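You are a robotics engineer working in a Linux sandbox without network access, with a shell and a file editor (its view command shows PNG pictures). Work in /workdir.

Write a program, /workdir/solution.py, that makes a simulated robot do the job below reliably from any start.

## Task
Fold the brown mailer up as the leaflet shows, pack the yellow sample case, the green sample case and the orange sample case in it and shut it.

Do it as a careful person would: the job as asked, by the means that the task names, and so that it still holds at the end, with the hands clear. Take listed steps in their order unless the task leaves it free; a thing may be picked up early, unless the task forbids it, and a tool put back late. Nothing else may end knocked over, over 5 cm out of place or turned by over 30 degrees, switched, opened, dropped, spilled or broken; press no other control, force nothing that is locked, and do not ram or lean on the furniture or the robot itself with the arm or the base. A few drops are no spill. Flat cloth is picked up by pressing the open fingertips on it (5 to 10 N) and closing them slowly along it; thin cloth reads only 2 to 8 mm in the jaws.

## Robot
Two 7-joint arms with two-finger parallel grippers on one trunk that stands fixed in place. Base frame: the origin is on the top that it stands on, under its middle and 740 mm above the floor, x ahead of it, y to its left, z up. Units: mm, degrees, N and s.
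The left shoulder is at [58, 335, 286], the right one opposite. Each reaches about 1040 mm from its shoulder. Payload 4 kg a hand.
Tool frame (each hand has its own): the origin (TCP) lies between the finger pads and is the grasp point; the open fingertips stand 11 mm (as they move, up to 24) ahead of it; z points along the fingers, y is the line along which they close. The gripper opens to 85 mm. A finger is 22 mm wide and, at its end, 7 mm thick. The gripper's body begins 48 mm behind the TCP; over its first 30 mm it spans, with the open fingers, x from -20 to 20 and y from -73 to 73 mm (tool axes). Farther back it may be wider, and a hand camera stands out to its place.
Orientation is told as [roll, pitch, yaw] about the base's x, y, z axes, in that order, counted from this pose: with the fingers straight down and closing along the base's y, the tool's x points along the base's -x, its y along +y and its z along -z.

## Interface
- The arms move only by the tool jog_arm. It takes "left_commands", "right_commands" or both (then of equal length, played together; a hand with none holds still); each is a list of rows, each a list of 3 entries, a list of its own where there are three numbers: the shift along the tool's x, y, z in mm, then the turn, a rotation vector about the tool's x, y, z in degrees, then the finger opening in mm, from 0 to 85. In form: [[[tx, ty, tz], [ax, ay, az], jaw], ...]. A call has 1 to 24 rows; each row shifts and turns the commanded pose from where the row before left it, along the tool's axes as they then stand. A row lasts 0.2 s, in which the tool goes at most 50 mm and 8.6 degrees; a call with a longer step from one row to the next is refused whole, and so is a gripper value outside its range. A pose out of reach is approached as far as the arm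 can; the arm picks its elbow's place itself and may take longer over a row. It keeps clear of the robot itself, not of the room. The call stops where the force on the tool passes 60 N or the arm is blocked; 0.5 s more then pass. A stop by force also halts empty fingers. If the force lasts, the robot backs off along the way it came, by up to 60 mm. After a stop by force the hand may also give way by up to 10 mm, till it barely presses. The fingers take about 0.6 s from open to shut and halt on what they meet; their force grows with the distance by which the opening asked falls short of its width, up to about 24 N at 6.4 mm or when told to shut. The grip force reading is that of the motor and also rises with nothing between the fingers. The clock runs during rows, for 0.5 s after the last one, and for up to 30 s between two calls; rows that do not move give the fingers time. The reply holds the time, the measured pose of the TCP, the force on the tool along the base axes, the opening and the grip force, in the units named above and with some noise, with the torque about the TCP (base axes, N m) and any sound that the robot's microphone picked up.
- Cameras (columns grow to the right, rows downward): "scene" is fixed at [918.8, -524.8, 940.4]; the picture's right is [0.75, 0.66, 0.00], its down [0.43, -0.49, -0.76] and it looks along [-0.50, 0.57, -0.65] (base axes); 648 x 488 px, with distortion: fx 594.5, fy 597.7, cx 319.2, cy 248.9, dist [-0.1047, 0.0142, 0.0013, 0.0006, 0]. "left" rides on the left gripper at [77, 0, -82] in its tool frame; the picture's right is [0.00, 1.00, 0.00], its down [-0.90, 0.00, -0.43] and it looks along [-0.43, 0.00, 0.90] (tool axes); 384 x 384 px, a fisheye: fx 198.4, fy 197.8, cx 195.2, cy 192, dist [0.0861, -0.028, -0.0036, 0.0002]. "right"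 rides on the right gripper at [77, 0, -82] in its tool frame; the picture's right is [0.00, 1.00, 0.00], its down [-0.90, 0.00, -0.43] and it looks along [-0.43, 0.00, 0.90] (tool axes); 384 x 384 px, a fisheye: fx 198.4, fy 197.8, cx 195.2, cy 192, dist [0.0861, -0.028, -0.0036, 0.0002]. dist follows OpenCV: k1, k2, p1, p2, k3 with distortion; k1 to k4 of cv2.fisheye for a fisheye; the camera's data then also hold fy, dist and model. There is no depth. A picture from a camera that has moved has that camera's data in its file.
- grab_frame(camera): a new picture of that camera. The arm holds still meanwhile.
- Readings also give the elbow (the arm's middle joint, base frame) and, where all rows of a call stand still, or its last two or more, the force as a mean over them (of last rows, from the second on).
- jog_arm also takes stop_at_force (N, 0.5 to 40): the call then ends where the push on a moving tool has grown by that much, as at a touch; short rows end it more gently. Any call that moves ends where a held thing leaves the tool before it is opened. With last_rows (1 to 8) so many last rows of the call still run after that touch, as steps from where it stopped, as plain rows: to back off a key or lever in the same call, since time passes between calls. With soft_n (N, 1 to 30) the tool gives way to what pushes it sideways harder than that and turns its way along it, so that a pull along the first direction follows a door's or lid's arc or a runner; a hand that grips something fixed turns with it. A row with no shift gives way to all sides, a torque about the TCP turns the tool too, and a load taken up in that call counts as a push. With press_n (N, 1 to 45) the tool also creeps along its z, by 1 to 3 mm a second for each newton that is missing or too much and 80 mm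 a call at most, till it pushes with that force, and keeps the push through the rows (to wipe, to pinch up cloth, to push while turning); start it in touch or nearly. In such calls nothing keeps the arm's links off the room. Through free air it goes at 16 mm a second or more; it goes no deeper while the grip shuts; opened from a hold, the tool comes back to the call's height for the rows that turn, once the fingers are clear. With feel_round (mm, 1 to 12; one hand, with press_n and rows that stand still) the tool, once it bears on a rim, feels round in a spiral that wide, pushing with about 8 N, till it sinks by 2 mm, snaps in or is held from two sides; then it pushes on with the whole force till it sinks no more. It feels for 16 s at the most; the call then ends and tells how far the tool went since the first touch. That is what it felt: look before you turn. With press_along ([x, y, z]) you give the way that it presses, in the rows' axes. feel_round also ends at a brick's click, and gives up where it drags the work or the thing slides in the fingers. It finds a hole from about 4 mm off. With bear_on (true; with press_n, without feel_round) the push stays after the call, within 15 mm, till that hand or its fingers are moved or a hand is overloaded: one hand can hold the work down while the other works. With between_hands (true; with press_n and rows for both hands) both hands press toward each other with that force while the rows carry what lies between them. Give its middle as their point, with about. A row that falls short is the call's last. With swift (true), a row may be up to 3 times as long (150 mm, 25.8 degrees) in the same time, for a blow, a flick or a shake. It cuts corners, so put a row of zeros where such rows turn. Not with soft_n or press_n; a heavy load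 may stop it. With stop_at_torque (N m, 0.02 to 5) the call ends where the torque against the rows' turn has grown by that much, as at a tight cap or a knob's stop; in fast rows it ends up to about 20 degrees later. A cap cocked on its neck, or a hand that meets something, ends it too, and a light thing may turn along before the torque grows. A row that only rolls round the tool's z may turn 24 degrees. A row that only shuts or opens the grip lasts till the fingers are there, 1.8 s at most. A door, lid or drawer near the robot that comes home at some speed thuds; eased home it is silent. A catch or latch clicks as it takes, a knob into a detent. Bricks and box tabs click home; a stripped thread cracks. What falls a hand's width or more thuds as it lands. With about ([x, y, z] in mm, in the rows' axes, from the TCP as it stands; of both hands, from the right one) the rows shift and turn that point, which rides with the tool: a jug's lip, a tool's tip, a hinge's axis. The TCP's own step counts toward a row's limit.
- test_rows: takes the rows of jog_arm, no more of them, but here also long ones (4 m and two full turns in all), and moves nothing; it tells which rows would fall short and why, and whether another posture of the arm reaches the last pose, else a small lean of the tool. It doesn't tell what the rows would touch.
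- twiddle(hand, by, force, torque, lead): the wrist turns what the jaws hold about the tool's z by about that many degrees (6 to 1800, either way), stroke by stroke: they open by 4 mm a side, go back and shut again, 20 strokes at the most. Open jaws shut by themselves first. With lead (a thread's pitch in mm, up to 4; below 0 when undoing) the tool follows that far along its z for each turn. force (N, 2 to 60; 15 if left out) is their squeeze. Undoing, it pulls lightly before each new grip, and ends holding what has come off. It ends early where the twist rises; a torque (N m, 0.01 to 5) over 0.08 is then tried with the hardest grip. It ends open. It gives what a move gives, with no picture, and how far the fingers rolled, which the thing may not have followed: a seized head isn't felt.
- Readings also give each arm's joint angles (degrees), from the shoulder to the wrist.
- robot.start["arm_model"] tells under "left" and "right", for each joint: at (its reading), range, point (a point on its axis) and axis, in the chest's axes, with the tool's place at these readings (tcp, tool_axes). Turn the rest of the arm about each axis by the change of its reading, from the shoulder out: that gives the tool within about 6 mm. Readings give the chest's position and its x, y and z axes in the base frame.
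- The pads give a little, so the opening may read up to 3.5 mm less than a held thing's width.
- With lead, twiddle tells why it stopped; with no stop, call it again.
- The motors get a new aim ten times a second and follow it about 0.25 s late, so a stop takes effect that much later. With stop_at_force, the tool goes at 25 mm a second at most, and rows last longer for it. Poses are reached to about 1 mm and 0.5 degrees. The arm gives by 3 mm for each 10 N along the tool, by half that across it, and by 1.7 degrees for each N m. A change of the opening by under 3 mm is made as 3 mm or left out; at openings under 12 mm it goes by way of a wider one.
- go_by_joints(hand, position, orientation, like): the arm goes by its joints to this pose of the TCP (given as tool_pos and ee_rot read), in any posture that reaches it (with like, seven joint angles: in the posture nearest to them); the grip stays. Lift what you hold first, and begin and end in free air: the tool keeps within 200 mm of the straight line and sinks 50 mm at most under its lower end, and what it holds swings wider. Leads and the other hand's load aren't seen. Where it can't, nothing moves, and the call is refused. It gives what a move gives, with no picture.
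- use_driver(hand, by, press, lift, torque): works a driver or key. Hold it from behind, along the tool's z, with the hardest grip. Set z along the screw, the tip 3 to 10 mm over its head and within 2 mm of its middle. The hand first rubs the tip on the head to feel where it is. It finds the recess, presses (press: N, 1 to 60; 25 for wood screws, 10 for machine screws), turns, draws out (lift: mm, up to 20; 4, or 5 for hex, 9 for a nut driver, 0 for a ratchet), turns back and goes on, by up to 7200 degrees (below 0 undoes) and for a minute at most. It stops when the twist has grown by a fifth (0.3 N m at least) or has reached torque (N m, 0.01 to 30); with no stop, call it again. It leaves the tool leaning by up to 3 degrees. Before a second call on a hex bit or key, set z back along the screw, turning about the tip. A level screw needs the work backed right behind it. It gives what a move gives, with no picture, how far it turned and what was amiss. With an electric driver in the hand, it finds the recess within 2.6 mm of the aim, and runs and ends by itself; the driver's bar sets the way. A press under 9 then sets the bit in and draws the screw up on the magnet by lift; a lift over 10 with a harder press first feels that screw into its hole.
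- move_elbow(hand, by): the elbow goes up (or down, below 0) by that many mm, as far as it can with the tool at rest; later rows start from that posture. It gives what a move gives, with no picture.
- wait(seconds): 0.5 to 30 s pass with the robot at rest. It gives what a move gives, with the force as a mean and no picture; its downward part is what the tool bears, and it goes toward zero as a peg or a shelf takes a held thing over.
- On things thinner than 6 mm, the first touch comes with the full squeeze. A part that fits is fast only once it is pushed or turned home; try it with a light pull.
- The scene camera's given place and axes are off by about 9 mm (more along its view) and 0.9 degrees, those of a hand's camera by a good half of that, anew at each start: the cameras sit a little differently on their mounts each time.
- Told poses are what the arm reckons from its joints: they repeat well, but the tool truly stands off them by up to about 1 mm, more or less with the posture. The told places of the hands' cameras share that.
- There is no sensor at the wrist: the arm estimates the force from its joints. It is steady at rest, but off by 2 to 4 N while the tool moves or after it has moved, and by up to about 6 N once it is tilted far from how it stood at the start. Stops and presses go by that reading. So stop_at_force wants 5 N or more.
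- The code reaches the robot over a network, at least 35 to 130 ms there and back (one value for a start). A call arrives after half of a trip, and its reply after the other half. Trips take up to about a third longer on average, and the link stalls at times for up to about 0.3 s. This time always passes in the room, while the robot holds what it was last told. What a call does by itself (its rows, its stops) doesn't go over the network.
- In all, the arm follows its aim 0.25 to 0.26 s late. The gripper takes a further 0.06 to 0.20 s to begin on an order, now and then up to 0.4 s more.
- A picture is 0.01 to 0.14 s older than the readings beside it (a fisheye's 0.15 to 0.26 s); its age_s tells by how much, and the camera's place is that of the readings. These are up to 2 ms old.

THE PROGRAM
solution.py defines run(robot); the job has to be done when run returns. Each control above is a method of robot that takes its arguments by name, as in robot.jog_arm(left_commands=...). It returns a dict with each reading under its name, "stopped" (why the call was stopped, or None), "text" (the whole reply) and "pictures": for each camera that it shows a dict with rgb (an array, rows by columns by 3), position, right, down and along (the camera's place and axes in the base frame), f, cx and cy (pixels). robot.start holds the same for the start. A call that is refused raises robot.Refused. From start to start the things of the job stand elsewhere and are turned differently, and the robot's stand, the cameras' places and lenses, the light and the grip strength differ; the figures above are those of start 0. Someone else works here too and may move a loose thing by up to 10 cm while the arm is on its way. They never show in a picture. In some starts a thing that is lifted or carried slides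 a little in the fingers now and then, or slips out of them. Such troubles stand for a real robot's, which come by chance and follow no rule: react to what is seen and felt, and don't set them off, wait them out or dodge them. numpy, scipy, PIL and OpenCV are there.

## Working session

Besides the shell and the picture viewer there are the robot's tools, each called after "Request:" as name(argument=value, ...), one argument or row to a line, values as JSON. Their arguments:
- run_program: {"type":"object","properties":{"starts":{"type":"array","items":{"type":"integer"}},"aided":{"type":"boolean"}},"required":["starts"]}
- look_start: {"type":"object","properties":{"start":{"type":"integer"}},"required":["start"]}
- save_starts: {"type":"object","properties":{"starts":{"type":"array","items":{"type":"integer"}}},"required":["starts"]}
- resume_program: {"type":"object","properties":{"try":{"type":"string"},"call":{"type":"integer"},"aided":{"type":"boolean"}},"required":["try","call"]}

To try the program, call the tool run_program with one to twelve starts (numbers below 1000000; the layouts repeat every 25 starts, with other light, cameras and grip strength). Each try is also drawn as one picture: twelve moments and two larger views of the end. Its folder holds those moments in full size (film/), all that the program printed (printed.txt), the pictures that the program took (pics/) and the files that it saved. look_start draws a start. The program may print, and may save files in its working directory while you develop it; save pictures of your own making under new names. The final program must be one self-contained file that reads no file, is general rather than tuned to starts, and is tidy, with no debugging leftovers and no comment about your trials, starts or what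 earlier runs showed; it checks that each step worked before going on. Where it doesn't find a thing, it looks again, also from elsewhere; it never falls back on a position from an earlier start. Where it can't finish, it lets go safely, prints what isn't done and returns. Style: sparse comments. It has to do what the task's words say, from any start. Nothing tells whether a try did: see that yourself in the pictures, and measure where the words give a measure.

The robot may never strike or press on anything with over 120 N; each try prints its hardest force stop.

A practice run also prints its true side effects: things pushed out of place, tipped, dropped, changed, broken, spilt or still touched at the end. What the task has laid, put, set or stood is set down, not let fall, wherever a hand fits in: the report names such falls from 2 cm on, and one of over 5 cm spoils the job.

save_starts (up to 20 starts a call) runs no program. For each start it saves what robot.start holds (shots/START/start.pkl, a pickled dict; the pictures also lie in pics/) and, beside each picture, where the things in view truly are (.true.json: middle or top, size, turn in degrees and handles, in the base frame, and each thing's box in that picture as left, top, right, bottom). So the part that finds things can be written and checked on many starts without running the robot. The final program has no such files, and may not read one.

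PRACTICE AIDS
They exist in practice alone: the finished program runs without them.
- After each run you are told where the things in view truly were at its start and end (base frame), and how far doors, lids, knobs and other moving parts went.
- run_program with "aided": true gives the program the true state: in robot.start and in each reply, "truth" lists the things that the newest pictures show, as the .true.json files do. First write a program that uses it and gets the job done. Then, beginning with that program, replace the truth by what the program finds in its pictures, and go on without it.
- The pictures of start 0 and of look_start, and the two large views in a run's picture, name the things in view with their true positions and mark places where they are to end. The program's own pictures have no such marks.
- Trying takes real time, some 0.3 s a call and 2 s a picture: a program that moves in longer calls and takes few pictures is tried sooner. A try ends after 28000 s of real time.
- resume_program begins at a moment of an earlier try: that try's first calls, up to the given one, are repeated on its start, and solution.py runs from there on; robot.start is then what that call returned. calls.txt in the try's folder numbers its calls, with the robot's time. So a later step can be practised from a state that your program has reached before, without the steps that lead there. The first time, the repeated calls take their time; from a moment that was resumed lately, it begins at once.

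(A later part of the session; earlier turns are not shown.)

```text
truly, parts that move: brown mailer left front ear turns from 90 (shut) to 0 (open) degrees: -0 at the start, -13.9 to 156.8 on the way, 89.5 at the end; brown mailer left inner wall turns from 90 (shut) to 0 (open) degrees: 0 at the start, 0 to 108.7 on the way, 97.8 at the end; brown mailer left wall top turns from 90 (shut) to 0 (open) degrees: 0 at the start, -0.4 to 98.4 on the way, 81.4 at the end; brown mailer left outer wall turns from 90 (shut) to 0 (open) degrees: -0 at the start, -0.1 to 90.4 on the way, 89.6 at the end; brown mailer front wall turns from 90 (shut) to 0 (open) degrees: 0 at the start, 0 to 141.6 on the way, 89.2 at the end; brown mailer left back ear turns from 90 (shut) to 0 (open) degrees: 0 at the start, -70.2 to 156 on the way, 89.5 at the end; brown mailer back wall turns from 90 (shut) to 0 (open) degrees: -0 at the start, -0 to 160.2 on the way, 91.2 at the end; brown mailer right front ear turns from 90 (shut) to 0 (open) degrees: -0 at the start, -13.9 to 156.2 on the way, 89.5 at the end
DONE

start 66: the program ran to its end; ended at 592 s after 267 calls; force stops 1, the hardest at 60 N; side effects: none; picture: runs/055_start66/film.png
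truly, at the start (base frame, mm): brown mailer middle [212.0, 74.0, 2.0], turned 62.0 degrees; yellow sample case middle [255.0, -215.0, 9.0], turned -144.0 degrees; brown mailer inside top [208.0, 76.0, 3.0], turned 62.0 degrees; green sample case middle [106.0, -217.0, 9.0], turned 77.0 degrees; orange sample case middle [209.0, 365.0, 9.0], turned 146.0 degrees; brown mailer right inner wall middle [307.0, 249.0, 2.0], turned to 0.0 degrees (shut 90.0, open 0.0); brown mailer right wall top middle [291.0, 219.0, 2.0], turned to 0.0 degrees (shut 90.0, open 0.0); brown mailer right front ear middle [343.0, 138.0, 2.0], turned to -0.0 degrees (shut 90.0, open 0.0); brown mailer left front ear middle [229.0, -71.0, 2.0], turned to -0.0 degrees (shut 90.0, open 0.0); brown mailer right outer wall middle [274.0, 188.0, 2.0], turned to -0.0 degrees (shut 90.0, open 0.0); brown mailer front wall middle [287.0, 33.0, 2.0], turned to 0.0 degrees (shut 90.0, open 0.0); brown mailer right back ear middle [195.0, 218.0, 2.0], turned to 0.0 degrees (shut 90.0, open 0.0); brown mailer left outer wall middle [150.0, -41.0, 2.0], turned to -0.0 degrees (shut 90.0, open 0.0); brown mailer left wall top middle [133.0, -71.0, 2.0], turned to 0.0 degrees (shut 90.0, open 0.0); red cord reel middle [260.0, -425.0, 15.0], turned 90.0 degrees; brown mailer left inner wall middle [117.0, -101.0, 2.0], turned to 0.0 degrees (shut 90.0, open 0.0)
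truly, at the end (base frame, mm): brown mailer middle [333.0, 93.0, 2.0], turned 93.0 degrees; yellow sample case middle [255.0, -215.0, 9.0], turned -144.0 degrees; brown mailer inside top [329.0, 93.0, 3.0], turned 93.0 degrees; green sample case middle [106.0, -217.0, 9.0], turned 77.0 degrees; orange sample case middle [209.0, 365.0, 9.0], turned 146.0 degrees; brown mailer tuck flap middle [257.0, 90.0, 196.0], turned to -0.0 degrees (shut 90.0, open 0.0); brown mailer left lid wing middle [272.0, -20.0, 117.0], turned to 3.4 degrees (shut 90.0, open 0.0); brown mailer lid middle [266.0, 90.0, 116.0], turned to 0.0 degrees (shut 90.0, open 0.0); brown mailer right lid wing middle [261.0, 200.0, 116.0], turned to 0.1 degrees (shut 90.0, open 0.0); brown mailer left inner wall middle [340.0, -66.0, 51.0], turned to 56.9 degrees (shut 90.0, open 0.0); brown mailer right front ear middle [363.0, 190.0, 35.0], turned to 89.5 degrees (shut 90.0, open 0.0); brown mailer front wall middle [391.0, 96.0, 33.0], turned to 82.5 degrees (shut 90.0, open 0.0); brown mailer right back ear middle [295.0, 184.0, 34.0], turned to 96.7 degrees (shut 90.0, open 0.0); brown mailer left wall top middle [340.0, -69.0, 19.0], turned to 29.5 degrees (shut 90.0, open 0.0); brown mailer left back ear middle [304.0, -3.0, 34.0], turned to 90.2 degrees (shut 90.0, open 0.0); brown mailer back wall middle [276.0, 91.0, 33.0], turned to 83.5 degrees (shut 90.0, open 0.0)
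truly, parts that move: brown mailer right inner wall turns from 90 (shut) to 0 (open) degrees: 0 at the start, 0 to 0.4 on the way, 0.4 at the end; brown mailer right wall top turns from 90 (shut) to 0 (open) degrees: 0 at the start, 0 to 1.3 on the way, 1 at the end; brown mailer right front ear turns from 90 (shut) to 0 (open) degrees: -0 at the start, -15.7 to 155.6 on the way, 89.5 at the end; brown mailer left front ear turns from 90 (shut) to 0 (open) degrees: -0 at the start, -15.7 to 161.7 on the way, 90.6 at the end; brown mailer right outer wall turns from 90 (shut) to 0 (open) degrees: -0 at the start, -0 to 10.9 on the way, 0.5 at the end; brown mailer front wall turns from 90 (shut) to 0 (open) degrees: 0 at the start, -1.4 to 142.2 on the way, 82.5 at the end; brown mailer right back ear turns from 90 (shut) to 0 (open) degrees: 0 at the start, -71.8 to 166.9 on the way, 96.7 at the end; brown mailer left outer wall turns from 90 (shut) to 0 (open) degrees: -0 at the start, -0 to 90.2 on the way, 13.5 at the end
  ! fold the back wall call 83: Failed('stopped in row 5 (right hand): the force on the tool passed its limit at 60 N (the readings are from after the stop); the commanded pose is now the measured one
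  ! lock the right side wall call 180 False {'B': 93, 'F': 90, 'be+': 92, 'be-': 92, 'L': -15, 'fe+': 92, 'fe-': 92, 'o-': 57, 't-': 148, 'i-': 96} 329 91 0 t0 B=83 F=90 be+=97 be-=90 fe+=90 fe-=90 w-=3
  ! lock the right side wall call 223 False {'B': 93, 'F': 90, 'be+': 92, 'be-': 92, 'L': -15, 'fe+': 92, 'fe-': 92, 'o-': 37, 't-': 151, 'i-': 94} 335 92 1 t0 B=83 F=90 be+=97 be-=90 fe+=90 fe-=92 w-=3
  ! lock the right side wall call 263 False {'B': 86, 'F': 90, 'be+': 92, 'be-': 92, 'L': -3, 'fe+': 92, 'fe-': 92, 'o-': 74, 't-': 164, 'i-': 106} 334 93 2 t0 B=83 F=90 be+=97 be-=90 fe+=90 fe-=91 w-=3
GAVE UP 9 lock the right side wall it did not come out right

start 72: the program ran to its end; ended at 474 s after 193 calls; force stops 0; side effects: none; picture: runs/055_start72/film.png
truly, at the start (base frame, mm): brown mailer middle [212.0, 52.0, 2.0], turned 95.0 degrees; yellow sample case middle [207.0, -273.0, 9.0], turned -35.0 degrees; brown mailer inside top [208.0, 52.0, 3.0], turned 95.0 degrees; green sample case middle [118.0, -183.0, 9.0], turned -175.0 degrees; orange sample case middle [173.0, 348.0, 9.0], turned 93.0 degrees; brown mailer right front ear middle [285.0, 178.0, 2.0], turned to -0.0 degrees (shut 90.0, open 0.0); brown mailer left front ear middle [307.0, -58.0, 2.0], turned to -0.0 degrees (shut 90.0, open 0.0); red cord reel middle [260.0, -375.0, 15.0], turned 90.0 degrees; brown mailer left inner wall middle [230.0, -146.0, 2.0], turned to 0.0 degrees (shut 90.0, open 0.0); brown mailer left wall top middle [227.0, -112.0, 2.0], turned to 0.0 degrees (shut 90.0, open 0.0); brown mailer front wall middle [297.0, 60.0, 2.0], turned to 0.0 degrees (shut 90.0, open 0.0); brown mailer right inner wall middle [194.0, 251.0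, 2.0], turned to 0.0 degrees (shut 90.0, open 0.0); brown mailer right wall top middle [197.0, 217.0, 2.0], turned to 0.0 degrees (shut 90.0, open 0.0); brown mailer left outer wall middle [224.0, -77.0, 2.0], turned to -0.0 degrees (shut 90.0, open 0.0); brown mailer right outer wall middle [200.0, 182.0, 2.0], turned to -0.0 degrees (shut 90.0, open 0.0)
truly, at the end (base frame, mm): brown mailer middle [328.0, 90.0, 2.0], turned 92.0 degrees; yellow sample case middle [207.0, -273.0, 9.0], turned -35.0 degrees; brown mailer inside top [324.0, 90.0, 3.0], turned 92.0 degrees; green sample case middle [118.0, -183.0, 9.0], turned -175.0 degrees; orange sample case middle [173.0, 348.0, 9.0], turned 93.0 degrees; brown mailer right lid wing middle [270.0, 198.0, 117.0], turned to 0.1 degrees (shut 90.0, open 0.0); brown mailer left lid wing middle [279.0, -23.0, 117.0], turned to 0.4 degrees (shut 90.0, open 0.0); brown mailer tuck flap middle [276.0, 87.0, 197.0], turned to -0.0 degrees (shut 90.0, open 0.0); brown mailer left wall top middle [332.0, -5.0, 65.0], turned to 80.8 degrees (shut 90.0, open 0.0); brown mailer right wall top middle [324.0, 185.0, 65.0], turned to 85.4 degrees (shut 90.0, open 0.0); brown mailer lid middle [275.0, 87.0, 117.0], turned to 0.5 degrees (shut 90.0, open 0.0); brown mailer right outer wall middle [324.0, 188.0, 33.0], turned to 89.6 degrees (shut 90.0, open 0.0); brown mailer left outer wall middle [332.0, -9.0, 33.0], turned to 89.6 degrees (shut 90.0, open 0.0); brown mailer left inner wall middle [331.0, -2.0, 35.0], turned to 98.5 degrees (shut 90.0, open 0.0); brown mailer right inner wall middle [324.0, 181.0, 34.0], turned to 94.0 degrees (shut 90.0, open 0.0); brown mailer right front ear middle [354.0, 186.0, 32.0],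 turned to 89.5 degrees (shut 90.0, open 0.0)
truly, parts that move: brown mailer right front ear turns from 90 (shut) to 0 (open) degrees: -0 at the start, -13.8 to 158.7 on the way, 89.5 at the end; brown mailer left front ear turns from 90 (shut) to 0 (open) degrees: -0 at the start, -13.8 to 158.9 on the way, 89.5 at the end; brown mailer left inner wall turns from 90 (shut) to 0 (open) degrees: 0 at the start, 0 to 109.9 on the way, 98.5 at the end; brown mailer left wall top turns from 90 (shut) to 0 (open) degrees: 0 at the start, -0.5 to 98.6 on the way, 80.8 at the end; brown mailer front wall turns from 90 (shut) to 0 (open) degrees: 0 at the start, 0 to 141.6 on the way, 90.3 at the end; brown mailer right inner wall turns from 90 (shut) to 0 (open) degrees: 0 at the start, -0.1 to 108.6 on the way, 94 at the end; brown mailer right wall top turns from 90 (shut) to 0 (open) degrees: 0 at the start, 0 to 97.9 on the way, 85.4 at the end; brown mailer left outer wall turns from 90 (shut) to 0 (open) degrees: -0 at the start, -0 to 90.3 on the way, 89.6 at the end
  ! pack the yellow case call 169: Failed('there is no room to take the yellow case')
  ! pack the yellow case call 178: Failed('there is no room to take the yellow case')
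  ! pack the yellow case call 189: Failed('there is no room to take the yellow case')
GAVE UP 11 pack the yellow case there is no room to take the yellow case

start 52: the program ran to its end; ended at 754 s after 330 calls; force stops 0; side effects: none; picture: runs/055_start52/film.png
truly, at the start (base frame, mm): brown mailer middle [249.0, 72.0, 2.0], turned 76.0 degrees; yellow sample case middle [156.0, -222.0, 9.0], turned -132.0 degrees; brown mailer inside top [245.0, 73.0, 3.0], turned 76.0 degrees; green sample case middle [56.0, -155.0, 9.0], turned -75.0 degrees; orange sample case middle [220.0, 407.0, 9.0], turned 52.0 degrees; brown mailer left front ear middle [301.0, -64.0, 2.0], turned to -0.0 degrees (shut 90.0, open 0.0); brown mailer front wall middle [332.0, 50.0, 2.0], turned to 0.0 degrees (shut 90.0, open 0.0); brown mailer left outer wall middle [217.0, -54.0, 2.0], turned to -0.0 degrees (shut 90.0, open 0.0); brown mailer left wall top middle [208.0, -88.0, 2.0], turned to 0.0 degrees (shut 90.0, open 0.0); brown mailer right inner wall middle [299.0, 264.0, 2.0], turned to 0.0 degrees (shut 90.0, open 0.0); brown mailer left inner wall middle [199.0, -121.0, 2.0], turned to 0.0 degrees (shut 90.0, open 0.0); brown mailer right wall top middle [290.0, 231.0, 2.0], turned to 0.0 degrees (shut 90.0, open 0.0); brown mailer right front ear middle [360.0, 166.0, 2.0], turned to -0.0 degrees (shut 90.0, open 0.0); brown mailer right outer wall middle [281.0, 198.0, 2.0], turned to -0.0 degrees (shut 90.0, open 0.0); red cord reel middle [260.0, -325.0, 15.0], turned 90.0 degrees; brown mailer right back ear middle [197.0, 208.0, 2.0], turned to 0.0 degrees (shut 90.0, open 0.0)
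truly, at the end (base frame, mm): brown mailer middle [323.0, 84.0, 2.0], turned 92.0 degrees; brown mailer left wall top middle [327.0, -11.0, 65.0], turned to 81.1 degrees (shut 90.0, open 0.0); brown mailer right wall top middle [320.0, 180.0, 65.0], turned to 83.6 degrees (shut 90.0, open 0.0); brown mailer left lid wing middle [326.0, -2.0, 40.0], turned to 92.3 degrees (shut 90.0, open 0.0); brown mailer left outer wall middle [327.0, -14.0, 33.0], turned to 89.6 degrees (shut 90.0, open 0.0); brown mailer right outer wall middle [320.0, 183.0, 33.0], turned to 89.6 degrees (shut 90.0, open 0.0); brown mailer right lid wing middle [320.0, 170.0, 40.0], turned to 94.5 degrees (shut 90.0, open 0.0); brown mailer left inner wall middle [327.0, -7.0, 35.0], turned to 98.2 degrees (shut 90.0, open 0.0); brown mailer right inner wall middle [320.0, 176.0, 34.0], turned to 95.7 degrees (shut 90.0, open 0.0); brown mailer lid middle [323.0, 84.0, 63.0], turned to 90.5 degrees (shut 90.0, open 0.0); brown mailer back wall middle [270.0, 83.0, 33.0], turned to 91.2 degrees (shut 90.0, open 0.0); red cord reel middle [260.0, -325.0, 15.0], turned 90.0 degrees; brown mailer tuck flap middle [375.0, 86.0, 33.0], turned to 89.2 degrees (shut 90.0, open 0.0); brown mailer front wall middle [378.0, 86.0, 33.0], turned to 89.2 degrees (shut 90.0, open 0.0); rod knob middle [150.0, -330.0, 11.0], turned -90.0 degrees; blue cord reel middle [230.0, -425.0, 15.0], turned 90.0 degrees
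truly, parts that move: brown mailer left front ear turns from 90 (shut) to 0 (open) degrees: -0 at the start, -17.1 to 157.2 on the way, 89.5 at the end; brown mailer front wall turns from 90 (shut) to 0 (open) degrees: 0 at the start, 0 to 142.7 on the way, 89.2 at the end; brown mailer left outer wall turns from 90 (shut) to 0 (open) degrees: -0 at the start, -0 to 90.4 on the way, 89.6 at the end; brown mailer left wall top turns from 90 (shut) to 0 (open) degrees: 0 at the start, -0.4 to 98.9 on the way, 81.1 at the end; brown mailer right inner wall turns from 90 (shut) to 0 (open) degrees: 0 at the start, 0 to 109.5 on the way, 95.7 at the end; brown mailer left inner wall turns from 90 (shut) to 0 (open) degrees: 0 at the start, 0 to 108.4 on the way, 98.2 at the end; brown mailer right wall top turns from 90 (shut) to 0 (open) degrees: 0 at the start, 0 to 98 on the way, 83.6 at the end; brown mailer right front ear turns from 90 (shut) to 0 (open) degrees: -0 at the start, -17.1 to 158 on the way, 89.5 at the end
DONE

start 54: the program ran to its end; ended at 721 s after 321 calls; force stops 0; side effects: none; picture: runs/055_start54/film.png
truly, at the start (base frame, mm): brown mailer middle [245.0, 148.0, 2.0], turned 62.0 degrees; yellow sample case middle [248.0, -192.0, 9.0], turned -116.0 degrees; brown mailer inside top [241.0, 150.0, 3.0], turned 62.0 degrees; green sample case middle [138.0, -145.0, 9.0], turned 48.0 degrees; orange sample case middle [218.0, 409.0, 9.0], turned -126.0 degrees; brown mailer right inner wall middle [338.0, 324.0, 2.0], turned to 0.0 degrees (shut 90.0, open 0.0); brown mailer left front ear middle [263.0, 4.0, 2.0], turned to -0.0 degrees (shut 90.0, open 0.0); brown mailer right wall top middle [322.0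, 294.0, 2.0], turned to 0.0 degrees (shut 90.0, open 0.0); brown mailer front wall middle [320.0, 108.0, 2.0], turned to 0.0 degrees (shut 90.0, open 0.0); brown mailer right outer wall middle [305.0, 263.0, 2.0], turned to -0.0 degrees (shut 90.0, open 0.0); brown mailer left outer wall middle [184.0, 33.0, 2.0], turned to -0.0 degrees (shut 90.0, open 0.0); brown mailer right front ear middle [374.0, 214.0, 2.0], turned to -0.0 degrees (shut 90.0, open 0.0); brown mailer left wall top middle [168.0, 2.0, 2.0], turned to 0.0 degrees (shut 90.0, open 0.0); brown mailer left inner wall middle [152.0, -28.0, 2.0], turned to 0.0 degrees (shut 90.0, open 0.0); brown mailer right back ear middle [226.0, 292.0, 2.0], turned to 0.0 degrees (shut 90.0, open 0.0); brown mailer right lid wing middle [146.0, 325.0, 2.0], turned to 0.0 degrees (shut 90.0, open 0.0)
truly, at the end (base frame, mm): brown mailer left wall top middle [330.0, -4.0, 65.0], turned to 82.9 degrees (shut 90.0, open 0.0); brown mailer right wall top middle [334.0, 187.0, 65.0], turned to 84.4 degrees (shut 90.0, open 0.0); brown mailer left lid wing middle [330.0, 5.0, 40.0], turned to 91.9 degrees (shut 90.0, open 0.0); brown mailer left outer wall middle [330.0, -7.0, 33.0], turned to 89.6 degrees (shut 90.0, open 0.0); brown mailer right outer wall middle [334.0, 190.0, 33.0], turned to 89.6 degrees (shut 90.0, open 0.0); brown mailer right lid wing middle [333.0, 177.0, 40.0], turned to 93.8 degrees (shut 90.0, open 0.0); brown mailer left inner wall middle [330.0, 0.0, 34.0], turned to 96.4 degrees (shut 90.0, open 0.0); brown mailer right inner wall middle [334.0, 183.0, 34.0], turned to 94.9 degrees (shut 90.0, open 0.0); brown mailer lid middle [332.0, 91.0, 63.0], turned to 90.5 degrees (shut 90.0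, open 0.0); brown mailer back wall middle [279.0, 92.0, 33.0], turned to 91.2 degrees (shut 90.0, open 0.0); red cord reel middle [260.0, -325.0, 15.0], turned 90.0 degrees; brown mailer front wall middle [386.0, 90.0, 33.0], turned to 89.2 degrees (shut 90.0, open 0.0); rod knob middle [150.0, -330.0, 11.0], turned -90.0 degrees; blue cord reel middle [230.0, -425.0, 15.0], turned 90.0 degrees; yellow cord reel middle [110.0, -420.0, 15.0], turned 90.0 degrees
truly, parts that move: brown mailer right inner wall turns from 90 (shut) to 0 (open) degrees: 0 at the start, 0 to 108.9 on the way, 94.9 at the end; brown mailer left front ear turns from 90 (shut) to 0 (open) degrees: -0 at the start, -15.9 to 160.7 on the way, 89.5 at the end; brown mailer right wall top turns from 90 (shut) to 0 (open) degrees: 0 at the start, 0 to 98.5 on the way, 84.4 at the end; brown mailer front wall turns from 90 (shut) to 0 (open) degrees: 0 at the start, 0 to 142.2 on the way, 89.2 at the end; brown mailer right outer wall turns from 90 (shut) to 0 (open) degrees: -0 at the start, -0 to 90.2 on the way, 89.6 at the end; brown mailer left outer wall turns from 90 (shut) to 0 (open) degrees: -0 at the start, -0 to 90.4 on the way, 89.6 at the end; brown mailer right front ear turns from 90 (shut) to 0 (open) degrees: -0 at the start, -15.9 to 154.1 on the way, 89.5 at the end; brown mailer left wall top turns from 90 (shut) to 0 (open) degrees: 0 at the start, -0.4 to 98.7 on the way, 82.9 at the end
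DONE

start 59: the program ran to its end; ended at 819 s after 372 calls; force stops 0; side effects: none; picture: runs/055_start59/film.png
truly, at the start (base frame, mm): brown mailer middle [192.0, 161.0, 2.0], turned 56.0 degrees; yellow sample case middle [270.0, -182.0, 9.0], turned 123.0 degrees; brown mailer inside top [189.0, 163.0, 3.0], turned 56.0 degrees; green sample case middle [109.0, -219.0, 9.0], turned -23.0 degrees; orange sample case middle [198.0, 424.0, 9.0], turned -14.0 degrees; brown mailer front wall middle [263.0, 114.0, 2.0], turned to 0.0 degrees (shut 90.0, open 0.0); brown mailer left front ear middle [196.0, 15.0, 2.0], turned to -0.0 degrees (shut 90.0, open 0.0); brown mailer right front ear middle [328.0, 213.0, 2.0], turned to -0.0 degrees (shut 90.0, open 0.0); brown mailer right inner wall middle [302.0, 327.0, 2.0], turned to 0.0 degrees (shut 90.0, open 0.0); red cord reel middle [260.0, -325.0, 15.0], turned 90.0 degrees; brown mailer right wall top middle [283.0, 298.0, 2.0], turned to 0.0 degrees (shut 90.0, open 0.0); brown mailer left outer wall middle [120.0, 53.0, 2.0], turned to -0.0 degrees (shut 90.0, open 0.0); brown mailer right outer wall middle [264.0, 269.0, 2.0], turned to -0.0 degrees (shut 90.0, open 0.0); brown mailer left wall top middle [101.0, 23.0, 2.0], turned to 0.0 degrees (shut 90.0, open 0.0); brown mailer left inner wall middle [82.0, -5.0, 2.0], turned to 0.0 degrees (shut 90.0, open 0.0)
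truly, at the end (base frame, mm): brown mailer left wall top middle [329.0, -6.0, 65.0], turned to 82.8 degrees (shut 90.0, open 0.0); brown mailer right wall top middle [332.0, 184.0, 65.0], turned to 87.6 degrees (shut 90.0, open 0.0); brown mailer left lid wing middle [328.0, 3.0, 40.0], turned to 93.2 degrees (shut 90.0, open 0.0); brown mailer left outer wall middle [328.0, -10.0, 33.0], turned to 89.6 degrees (shut 90.0, open 0.0); brown mailer right lid wing middle [331.0, 175.0, 40.0], turned to 92.2 degrees (shut 90.0, open 0.0); brown mailer right outer wall middle [332.0, 187.0, 33.0], turned to 89.6 degrees (shut 90.0, open 0.0); brown mailer left inner wall middle [329.0, -3.0, 34.0], turned to 96.5 degrees (shut 90.0, open 0.0); brown mailer right inner wall middle [332.0, 180.0, 34.0], turned to 91.8 degrees (shut 90.0, open 0.0); brown mailer lid middle [330.0, 89.0, 63.0], turned to 90.3 degrees (shut 90.0, open 0.0); brown mailer back wall middle [277.0, 90.0, 33.0], turned to 91.2 degrees (shut 90.0, open 0.0); red cord reel middle [260.0, -325.0, 15.0], turned 90.0 degrees; brown mailer tuck flap middle [382.0, 88.0, 34.0], turned to 89.4 degrees (shut 90.0, open 0.0); brown mailer front wall middle [385.0, 88.0, 33.0], turned to 89.2 degrees (shut 90.0, open 0.0); rod knob middle [150.0, -330.0, 11.0], turned -90.0 degrees; blue cord reel middle [230.0, -425.0, 15.0], turned 90.0 degrees; yellow cord reel middle [110.0, -420.0, 15.0], turned 90.0 degrees
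truly, parts that move: brown mailer front wall turns from 90 (shut) to 0 (open) degrees: 0 at the start, -0.1 to 141.9 on the way, 89.2 at the end; brown mailer left front ear turns from 90 (shut) to 0 (open) degrees: -0 at the start, -14.4 to 161.5 on the way, 89.5 at the end; brown mailer right front ear turns from 90 (shut) to 0 (open) degrees: -0 at the start, -14.4 to 153.7 on the way, 89.5 at the end; brown mailer right inner wall turns from 90 (shut) to 0 (open) degrees: 0 at the start, 0 to 109.1 on the way, 91.8 at the end; brown mailer right wall top turns from 90 (shut) to 0 (open) degrees: 0 at the start, 0 to 98.5 on the way, 87.6 at the end; brown mailer left outer wall turns from 90 (shut) to 0 (open) degrees: -0 at the start, -0 to 90.4 on the way, 89.6 at the end; brown mailer right outer wall turns from 90 (shut) to 0 (open) degrees: -0 at the start, -0 to 90 on the way, 89.6 at the end; brown mailer left wall top turns from 90 (shut) to 0 (open) degrees: 0 at the start, -0.4 to 98.3 on the way, 82.8 at the end
  ! close the cases up call 298 False {'B': 89, 'F': 90, 'be+': 92, 'be-': 92, 'L': 2, 'fe+': 92, 'fe-': 92, 'o-': 85, 't-': 82, 'i-': 97, 'o+': 85, 't+': 82, 'i+': 97} 325 88 -1 t0 be+=90 be-=90 i+=92 o+=90 o-=90 t+=88 t-=83
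DONE

start 61: the program ran to its end; ended at 750 s after 338 calls; force stops 0; side effects: none; picture: runs/055_start61/film.png
truly, at the start (base frame, mm): brown mailer middle [200.0, 147.0, 2.0], turned 121.0 degrees; yellow sample case middle [263.0, -202.0, 9.0], turned -118.0 degrees; brown mailer inside top [196.0, 145.0, 3.0], turned 121.0 degrees; green sample case middle [76.0, -169.0, 9.0], turned -139.0 degrees; orange sample case middle [252.0, 428.0, 9.0], turned 8.0 degrees; brown mailer left front ear middle [333.0, 89.0, 2.0], turned to -0.0 degrees (shut 90.0, open 0.0); brown mailer left inner wall middle [303.0, -23.0, 2.0], turned to 0.0 degrees (shut 90.0, open 0.0); brown mailer left wall top middle [285.0, 6.0, 2.0], turned to 0.0 degrees (shut 90.0, open 0.0); brown mailer left outer wall middle [267.0, 36.0, 2.0], turned to -0.0 degrees (shut 90.0, open 0.0); brown mailer left back ear middle [189.0, 2.0, 2.0], turned to 0.0 degrees (shut 90.0, open 0.0); brown mailer front wall middle [272.0, 191.0, 2.0], turned to 0.0 degrees (shut 90.0, open 0.0); brown mailer back wall middle [126.0, 102.0, 2.0], turned to -0.0 degrees (shut 90.0, open 0.0); brown mailer left lid wing middle [112.0, -35.0, 2.0], turned to 0.0 degrees (shut 90.0, open 0.0); brown mailer right front ear middle [210.0, 292.0, 2.0], turned to -0.0 degrees (shut 90.0, open 0.0); brown mailer lid middle [55.0, 59.0, 2.0], turned to -0.0 degrees (shut 90.0, open 0.0); brown mailer right outer wall middle [132.0, 258.0, 2.0], turned to -0.0 degrees (shut 90.0, open 0.0)
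truly, at the end (base frame, mm): brown mailer left wall top middle [347.0, -8.0, 65.0], turned to 82.0 degrees (shut 90.0, open 0.0); brown mailer right wall top middle [338.0, 182.0, 65.0], turned to 86.3 degrees (shut 90.0, open 0.0); brown mailer left lid wing middle [345.0, 1.0, 40.0], turned to 92.6 degrees (shut 90.0, open 0.0); brown mailer left outer wall middle [347.0, -11.0, 33.0], turned to 89.6 degrees (shut 90.0, open 0.0); brown mailer right outer wall middle [338.0, 186.0, 33.0], turned to 89.6 degrees (shut 90.0, open 0.0); brown mailer right lid wing middle [337.0, 173.0, 40.0], turned to 93.4 degrees (shut 90.0, open 0.0); brown mailer left inner wall middle [346.0, -4.0, 35.0], turned to 97.3 degrees (shut 90.0, open 0.0); brown mailer right inner wall middle [338.0, 179.0, 34.0], turned to 93.0 degrees (shut 90.0, open 0.0); brown mailer lid middle [342.0, 87.0, 63.0], turned to 90.5 degrees (shut 90.0, open 0.0); brown mailer back wall middle [289.0, 85.0, 33.0], turned to 91.2 degrees (shut 90.0, open 0.0); red cord reel middle [260.0, -325.0, 15.0], turned 90.0 degrees; brown mailer front wall middle [397.0, 90.0, 33.0], turned to 89.2 degrees (shut 90.0, open 0.0); rod knob middle [150.0, -330.0, 11.0], turned -90.0 degrees; blue cord reel middle [230.0, -425.0, 15.0], turned 90.0 degrees; yellow cord reel middle [110.0, -420.0, 15.0], turned 90.0 degrees
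truly, parts that move: brown mailer left front ear turns from 90 (shut) to 0 (open) degrees: -0 at the start, -11.8 to 161.2 on the way, 89.5 at the end; brown mailer left inner wall turns from 90 (shut) to 0 (open) degrees: 0 at the start, 0 to 109.4 on the way, 97.3 at the end; brown mailer left wall top turns from 90 (shut) to 0 (open) degrees: 0 at the start, -0.4 to 98.6 on the way, 82 at the end; brown mailer left outer wall turns from 90 (shut) to 0 (open) degrees: -0 at the start, -0 to 90.4 on the way, 89.6 at the end; brown mailer left back ear turns from 90 (shut) to 0 (open) degrees: 0 at the start, -70.8 to 156.5 on the way, 89.5 at the end; brown mailer front wall turns from 90 (shut) to 0 (open) degrees: 0 at the start, 0 to 140.6 on the way, 89.2 at the end; brown mailer back wall turns from 90 (shut) to 0 (open) degrees: -0 at the start, -0 to 160.4 on the way, 91.2 at the end; brown mailer left lid wing turns from 90 (shut) to 0 (open) degrees: 0 at the start, 0 to 159.8 on the way, 92.6 at the end
DONE

start 57: the program ran to its end; ended at 761 s after 349 calls; force stops 0; side effects: none; picture: runs/055_start57/film.png
truly, at the start (base frame, mm): brown mailer middle [239.0, 94.0, 2.0], turned 90.0 degrees; yellow sample case middle [79.0, -123.0, 9.0], turned 1.0 degrees; brown mailer inside top [235.0, 94.0, 3.0], turned 90.0 degrees; green sample case middle [149.0, -209.0, 9.0], turned 148.0 degrees; orange sample case middle [297.0, 413.0, 9.0], turned 151.0 degrees; brown mailer right front ear middle [323.0, 213.0, 2.0], turned to -0.0 degrees (shut 90.0, open 0.0); brown mailer right wall top middle [239.0, 259.0, 2.0], turned to 0.0 degrees (shut 90.0, open 0.0); brown mailer right inner wall middle [239.0, 293.0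, 2.0], turned to 0.0 degrees (shut 90.0, open 0.0); brown mailer right outer wall middle [239.0, 224.0, 2.0], turned to -0.0 degrees (shut 90.0, open 0.0); brown mailer left front ear middle [323.0, -25.0, 2.0], turned to -0.0 degrees (shut 90.0, open 0.0); brown mailer front wall middle [324.0, 94.0, 2.0], turned to 0.0 degrees (shut 90.0, open 0.0); brown mailer right back ear middle [155.0, 213.0, 2.0], turned to 0.0 degrees (shut 90.0, open 0.0); brown mailer left wall top middle [239.0, -71.0, 2.0], turned to 0.0 degrees (shut 90.0, open 0.0); brown mailer left inner wall middle [239.0, -105.0, 2.0], turned to 0.0 degrees (shut 90.0, open 0.0); brown mailer left outer wall middle [239.0, -36.0, 2.0], turned to -0.0 degrees (shut 90.0, open 0.0); brown mailer back wall middle [153.0, 94.0, 2.0], turned to -0.0 degrees (shut 90.0, open 0.0)
truly, at the end (base frame, mm): brown mailer left wall top middle [332.0, -10.0, 65.0], turned to 81.4 degrees (shut 90.0, open 0.0); brown mailer right wall top middle [323.0, 181.0, 65.0], turned to 81.4 degrees (shut 90.0, open 0.0); brown mailer left lid wing middle [331.0, 0.0, 40.0], turned to 93.1 degrees (shut 90.0, open 0.0); brown mailer left outer wall middle [332.0, -13.0, 33.0], turned to 89.6 degrees (shut 90.0, open 0.0); brown mailer right lid wing middle [323.0, 172.0, 40.0], turned to 91.9 degrees (shut 90.0, open 0.0); brown mailer right outer wall middle [323.0, 184.0, 33.0], turned to 89.6 degrees (shut 90.0, open 0.0); brown mailer left inner wall middle [332.0, -6.0, 35.0], turned to 97.9 degrees (shut 90.0, open 0.0); brown mailer right inner wall middle [324.0, 177.0, 35.0], turned to 97.9 degrees (shut 90.0, open 0.0); brown mailer lid middle [327.0, 86.0, 63.0], turned to 90.3 degrees (shut 90.0, open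 0.0); brown mailer back wall middle [274.0, 83.0, 33.0], turned to 91.2 degrees (shut 90.0, open 0.0); brown mailer tuck flap middle [379.0, 88.0, 34.0], turned to 89.4 degrees (shut 90.0, open 0.0); brown mailer front wall middle [382.0, 88.0, 33.0], turned to 89.2 degrees (shut 90.0, open 0.0); red cord reel middle [260.0, -375.0, 15.0], turned 90.0 degrees; rod knob middle [150.0, -380.0, 11.0], turned -90.0 degrees; blue cord reel middle [230.0, -475.0, 15.0], turned 90.0 degrees
truly, parts that move: brown mailer right front ear turns from 90 (shut) to 0 (open) degrees: -0 at the start, -14.5 to 155.8 on the way, 89.5 at the end; brown mailer right wall top turns from 90 (shut) to 0 (open) degrees: 0 at the start, 0 to 98.2 on the way, 81.4 at the end; brown mailer right inner wall turns from 90 (shut) to 0 (open) degrees: 0 at the start, -0.1 to 109.5 on the way, 97.9 at the end; brown mailer right outer wall turns from 90 (shut) to 0 (open) degrees: -0 at the start, -0 to 90.3 on the way, 89.6 at the end; brown mailer left front ear turns from 90 (shut) to 0 (open) degrees: -0 at the start, -14.5 to 159.3 on the way, 89.5 at the end; brown mailer front wall turns from 90 (shut) to 0 (open) degrees: 0 at the start, 0 to 141.9 on the way, 89.2 at the end; brown mailer right back ear turns from 90 (shut) to 0 (open) degrees: 0 at the start, -69.6 to 164 on the way, 89.5 at the end; brown mailer left wall top turns from 90 (shut) to 0 (open) degrees: 0 at the start, -0.4 to 98.9 on the way, 81.4 at the end
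DONE
```

```bash
cd /workdir && tools/lg 055_start66 '== 5' 22; echo ......; tools/lg 055_start66 '== 8' 50
```

```text
== 5 fold the back wall from call 76
77 158s l(282 300 300) F(-0 0 -0) g0  | 326 93 0 t0
78 160s l(347 310 304) F(-1 0 -0) g0  | 326 93 0 t0
79 161s r(275 -116 301) F(-2 -0 -2) g0  | 326 93 0 t0
80 166s r(350 -130 304) F(-2 0 -1) g0  | 326 93 0 t0
81 170s r(408 -96 135) F(-2 0 -0) g71  | 326 93 0 t0 B=38 F=82
82 172s r(328 -95 29) F(0 -1 -1) g71  | 326 93 0 t0 B=38 F=82
  call 83 stopped in row 5 (right hand): the force on the tool passed its limit at 60 N (the readings are from after the stops so far: 1, the hardest 
83 174s r(326 -96 23) F(0 -0 -2) g70  | 326 93 0 t0 B=37 F=82
<run_path>.Failed: stopped in row 5 (right hand): the force on the tool passed its limit at 60 N (the readings are from after the stop); the commanded
84 175s l(346 310 304) F(-1 0 -0) g14  | 326 93 0 t0 B=37 F=82
85 176s r(327 -93 19) F(-1 0 -1) g84  | 326 93 0 t0 B=37 F=82
86 180s r(327 -107 291) F(-3 0 -1) g84  | 326 93 0 t0
87 181s l(346 310 304) F(-1 0 -0) g0  | 326 93 0 t0
88 182s l(346 310 304) F(-1 0 -0) g0  | 326 93 0 t0
89 184s r(327 -108 304) F(-1 1 -0) g0  | 326 93 0 t0
90 189s r(350 -130 304) F(-2 -1 -1) g0  | 326 93 0 t0
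91 192s l(280 300 252) F(-1 0 0) g0 r(278 -116 252) F(0 -0 -1) g0  | 326 93 0 t0
  fit v22 q=0.89 err 2.9 0.2 -0.2 t0 F=83/82 B=37/37
94 193s l(279 301 303) F(-0 0 -0) g0  | 326 93 0 t0
95 196s l(346 310 304) F(-0 -1 -1) g0  | 326 93 0 t0
96 197s r(278 -115 303) F(-1 0 0) g0  | 326 93 0 t0
......
== 8 square the back wall from call 149
150 365s r(178 -19 126) F(0 -1 -1) g0  | 330 92 0 t1 B=73 F=89
151 369s r(269 -20 155) F(-3 0 -2) g0  | 330 92 0 t0 B=92 F=90 L=2
152 372s r(202 -129 140) F(-1 1 -2) g0  | 330 92 0 t1 B=92 F=89
153 377s r(280 -118 253) F(-1 0 -2) g0  | 330 92 0 t1 B=92 F=89
  fit v30 q=0.99 err 1.2 -1.0 -0.3 t1 F=90/89 B=93/92 L=-0/1
8 square the back wall: None 377s cpu 1 | 330 92 0 t1 B=92 F=89
== 9 lock the right side wall from call 154
155 380s l(386 152 69) F(-2 2 1) g3 r(333 -192 127) F(-1 0 0) g0  | 330 94 0 t12 B=92 F=90
156 382s r(333 -139 58) F(-2 0 -1) g0  | 330 94 -1 t12 B=92 F=90
157 383s l(386 138 60) F(-0 2 -0) g3  | 330 91 0 t0 B=91 F=90
158 387s r(334 -40 130) F(-0 -1 -2) g0  | 329 91 0 t0 B=81 F=90 w-=3
159 392s r(334 5 34) F(0 0 -0) g30  | 329 91 0 t0 B=82 F=90 w-=3
160 394s r(334 -4 34) F(-2 -0 2) g9  | 330 91 0 t0 B=82 F=90 w-=3
161 396s r(335 -4 109) F(0 1 -2) g26  | 330 91 0 t0 F=90 w-=3
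162 397s r(334 -4 100) F(-1 3 0) g0  | 329 91 0 t0 F=90 w-=3
163 399s r(334 -3 84) F(-1 0 0) g0  | 330 91 0 t0 F=90 w-=3
164 400s r(334 -3 134) F(-2 0 -2) g0  | 329 91 0 t0 F=90 w-=3
165 401s r(333 6 51) F(-0 2 -0) g51  | 329 90 0 t0 B=82 F=90 w-=3
166 405s r(335 -4 33) F(1 3 0) g3  | 329 90 0 t0 B=82 F=90 w-=3
167 407s r(334 -4 109) F(-1 -1 -1) g26  | 330 91 0 t0 F=90 w-=3
168 408s r(334 -4 99) F(-1 -0 0) g0  | 329 91 0 t0 F=90 w-=3
169 410s r(334 -4 84) F(0 -0 -1) g0  | 329 91 0 t0 B=83 F=90 w-=3
170 411s r(334 -4 133) F(-1 -0 -1) g0  | 329 91 0 t0 B=83 F=90 w-=3
171 412s r(334 5 50) F(-1 0 -1) g50  | 329 91 0 t0 B=83 F=90 w-=3
172 416s r(335 -4 32) F(0 2 0) g3  | 330 91 0 t0 B=82 F=89 w-=3
173 417s r(335 -4 108) F(-0 1 -0) g26  | 330 91 0 t0 F=90 w-=3
174 418s r(335 -4 99) F(-0 -1 2) g0  | 329 91 0 t0 F=90 w-=3
175 420s r(334 -4 84) F(-0 1 1) g0  | 329 91 0 t0 B=83 F=90 w-=3
176 421s r(334 -4 133) F(0 -0 0) g0  | 329 91 0 t0 B=83 F=90 w-=3
177 422s r(334 5 49) F(-0 1 0) g50  | 330 91 0 t0 B=83 F=90 w-=3
178 424s r(334 5 130) F(0 0 -1) g50  | 329 91 0 t0 B=83 F=90 w-=3
179 426s r(280 -118 252) F(0 -0 -1) g0  | 329 91 0 t0 B=83 F=90 w-=3
  fit v31 q=0.66 err 1.0 -1.5 -0.4 t0 L=-15/0/13/36/69
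181 429s l(386 138 60) F(-1 0 1) g17  | 330 91 0 t0 B=83 F=83 w-=3
182 432s l(385 147 304) F(-0 -1 -1) g17  | 329 92 0 t0 F=82 w-=3
183 433s r(280 -118 252) F(0 -0 -1) g14  | 329 92 0 t0 F=82 w-=3
184 435s r(279 -124 304) F(1 0 -2) g14  | 329 92 0 t0 B=83 F=82 w-=3
185 436s l(385 147 304) F(0 -1 -1) g0  | 329 92 0 t0 B=83 F=82 w-=3
186 442s l(347 310 304) F(-1 -1 -0) g0  | 329 92 0 t0 w-=3
187 443s r(279 -123 303) F(1 0 -2) g0  | 329 92 0 t0 w-=3
188 445s r(350 -130 304) F(-2 1 -0) g0  | 329 92 0 t0 w-=3
189 448s l(282 297 252) F(-1 -1 1) g0 r(278 -118 252) F(-0 1 -0) g0  | 329 92 0 t0 w-=3
  fit v32 q=0.54 err 4.1 0.3 0.7 t0 L=-16/0
192 451s l(312 297 273) F(-0 -0 0) g0 r(308 -118 272) F(0 0 -0) g0  | 329 92 0 t0 w-=3
  fit v34 q=0.61 err 7.3 1.2 1.7 t0 L=-18/0
195 456s l(388 141 58) F(-1 0 0) g44  | 329 92 0 t0 B=83 F=82
196 458s l(389 141 60) F(-1 1 0) g3  | 335 91 2 t0 B=83 F=90
197 459s l(389 141 60) F(-1 1 1) g3  | 335 91 2 t0 B=83 F=90
198 461s l(389 155 70) F(-1 1 1) g3 r(348 -189 127) F(1 -1 -1) g0  | 335 94 2 t12 B=83 F=90
```

```bash
cd /workdir && grep -v '^[0-9]* [0-9]*s' runs/055_start72/log.txt | cut -c1-200 | head -70; echo; grep -n 'band\|close the' runs/055_start59/log.txt | cut -c1-160 | tail -24
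```

```text
== 0 look the table over from call 0
  fit v0 q=0.94 err 0.2 0.2 0.3 t0  m(0.2 0.4 -0.4 1.0 2.5 6.1) m(0.4 -0.4 0.0 -1.4 4.9 -2.4)
  yellow v0 err -83.0 -175.0 -67.0 true 207 -273 -35 9 0
  green v0 err -0.6 -1.0 -1.0 true 118 -183 -175 9 0
  orange v0 err -0.6 1.1 -0.4 true 173 348 93 9 0
0 look the table over: None 31s cpu 8 | 212 52 5 t0 
== 1 move cases out of the way from call 12
1 move cases out of the way: None 31s cpu 0 | 212 52 5 t0 
== 2 slide the blank to the table's edge from call 12
  fit v6 q=0.87 err 0.4 0.1 0.2 t0 
  fit v8 q=0.90 err 0.6 0.0 0.4 t0 
  fit v10 q=0.91 err 0.8 -0.3 0.5 t0 
== 3 loosen the back crease from call 29
  fit v12 q=0.91 err 0.4 0.5 0.5 t0 F=1/1 B=39/38
3 loosen the back crease: None 100s cpu 1 | 329 91 0 t0 
== 4 fold the front wall from call 44
  fit v14 q=0.90 err 0.0 -0.5 -0.2 t0 F=82/82 B=38/38
4 fold the front wall: None 131s cpu 1 | 329 93 1 t0 
== 5 fold the back wall from call 55
  call 73 stopped in row 1 (right hand): the held thing left the tool; the commanded pose is now the measured one 
  fit v16 q=0.96 err 0.4 -0.9 -0.4 t0 F=65/65 B=94/93 L=-0/2
5 fold the back wall: None 188s cpu 1 | 329 93 1 t0 L=2 be+=-32 be-=-32
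== 6 fold the left ears from call 77
  fit v18 q=0.94 err -0.8 0.5 -0.6 t0 F=90/90 B=80/78 L=-2/1 be+=92/96 fe+=92/92
6 fold the left ears: None 240s cpu 1 | 329 92 1 t0 B=78 F=90 be+=96 be-=-30 fe+=92
== 7 fold the right ears from call 91
  fit v19 q=0.94 err -0.3 -0.1 0.1 t0 F=82/82 B=80/78 L=-1/1
  fit v21 q=0.94 err -1.0 -0.6 0.4 t0 F=89/90 B=75/72 L=-4/1 be-=92/92 fe-=92/92
7 fold the right ears: None 302s cpu 2 | 328 91 2 t0 B=72 F=90 be+=96 be-=92 fe+=92 fe-=92
== 8 square the back wall from call 111
  fit v22 q=0.96 err 0.6 -0.9 0.4 t0 F=90/90 B=94/92 L=-1/1
== 9 lock the right side wall from call 116
  fit v23 q=0.97 err 1.1 0.4 0.6 t0 L=1/1 o-=84/90
9 lock the right side wall: None 348s cpu 1 | 327 90 2 t0 B=90 F=90 be+=96 fe+=92 fe-=90 i-=98 t-=81
== 10 lock the left side wall from call 128
  fit v24 q=0.88 err 0.8 0.4 0.6 t0 L=2/1
  fit v26 q=0.90 err 0.3 -0.9 0.3 t0 L=2/0 o+=85/90
10 lock the left side wall: None 390s cpu 2 | 328 90 2 t0 B=90 F=90 be-=90 fe+=90 fe-=90 i+=94 i-=98 o-=90 t-=81
== 11 pack the yellow case from call 148
  fit v27 q=0.87 err 0.6 -0.5 0.5 t0 L=2/0
test 'every row is in reach'
  yellow v29 None true 207 -273 -35 9 0
  yellow v30 err 0.1 -1.5 0.2 true 207 -273 -35 9 0
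Traceback (most recent call last):
  File "solution.py", line 1434, in f
    try: r=step()
           ~~~~^^
  File "solution.py", line 1004, in pack
    hand, grasp = self.pick(colour)
                  ~~~~~~~~~^^^^^^^^
  File "solution.py", line 1407, in pick
    r=_pick(s,c); say(f'  picked {c} {r} gap {r and s.arms.gap(r[0])}'); return r
  File "solution.py", line 866, in pick
    self.draw_out(colour, hand)
    ~~~~~~~~~~~~~^^^^^^^^^^^^^^
  File "solution.py", line 893, in draw_out
    raise Failed(f"there is no room to take the {colour} case")
<run_path>.Failed: there is no room to take the yellow case

  fit v34 q=0.88 err 0.5 -0.5 0.5 t0 L=2/0
Traceback (most recent call last):
  File "solution.py", line 1434, in f
    try: r=step()
           ~~~~^^
  File "solution.py", line 1004, in pack
    hand, grasp = self.pick(colour)
                  ~~~~~~~~~^^^^^^^^
  File "solution.py", line 1407, in pick
    r=_pick(s,c); say(f'  picked {c} {r} gap {r and s.arms.gap(r[0])}'); return r
  File "solution.py", line 866, in pick

214:  band yellow v36 3.8 -2.1 true 0.9 -0.6 -0 z88 t0
220:  band yellow v37 -7.1 15.3 true -8.1 15.3 -0 z12 t0
226:  band yellow v38 -8.7 55.8 true -9.8 58.3 4 z12 t0
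266:  band green v42 2.5 -1.0 true 1.4 -0.6 -0 z89 t0
272:  band yellow v43 -8.9 56.4 true -9.8 58.3 4 z12 t0
273:  band green v43 -5.6 -18.1 true -6.6 -16.7 -0 z12 t0
279:  band yellow v44 -9.1 56.1 true -9.8 58.3 4 z12 t0
280:  band green v44 -8.8 -58.1 true -9.9 -58.7 -4 z12 t0
301:  band orange v47 -3.2 -1.2 true -0.2 -0.4 -0 z88 t0
307:  band yellow v48 -8.9 60.6 true -9.9 63.3 5 z12 t0
308:  band green v48 -8.5 -58.4 true -9.8 -63.7 -3 z12 t0
309:  band orange v48 -6.4 -0.8 true -8.8 0.3 -0 z12 t0
314:== 14 close the cases up from call 288
316:  band yellow v49 -8.8 60.7 true -9.9 63.3 5 z12 t0
317:  band green v49 -8.6 -62.3 true -9.8 -63.7 -3 z12 t0
318:  band orange v49 -6.9 -0.5 true -8.8 0.3 -0 z12 t0
322:  band yellow v50 -9.1 48.4 true -10.7 49.3 7 z12 t0
323:  band green v50 -8.5 -50.2 true -9.0 -50.7 -2 z12 t0
338:  band yellow v55 -9.0 48.7 true -10.4 49.4 7 z12 t0
339:  band green v55 -8.6 -50.5 true -8.8 -50.6 -2 z12 t0
340:  band orange v55 -6.8 -1.3 true -7.6 -0.5 1 z12 t0
344:14 close the cases up: None 655s cpu 2 | 325 88 -1 t0 be+=90 be-=90 i+=92 o+=90 o-=90 t+=88 t-=83
```

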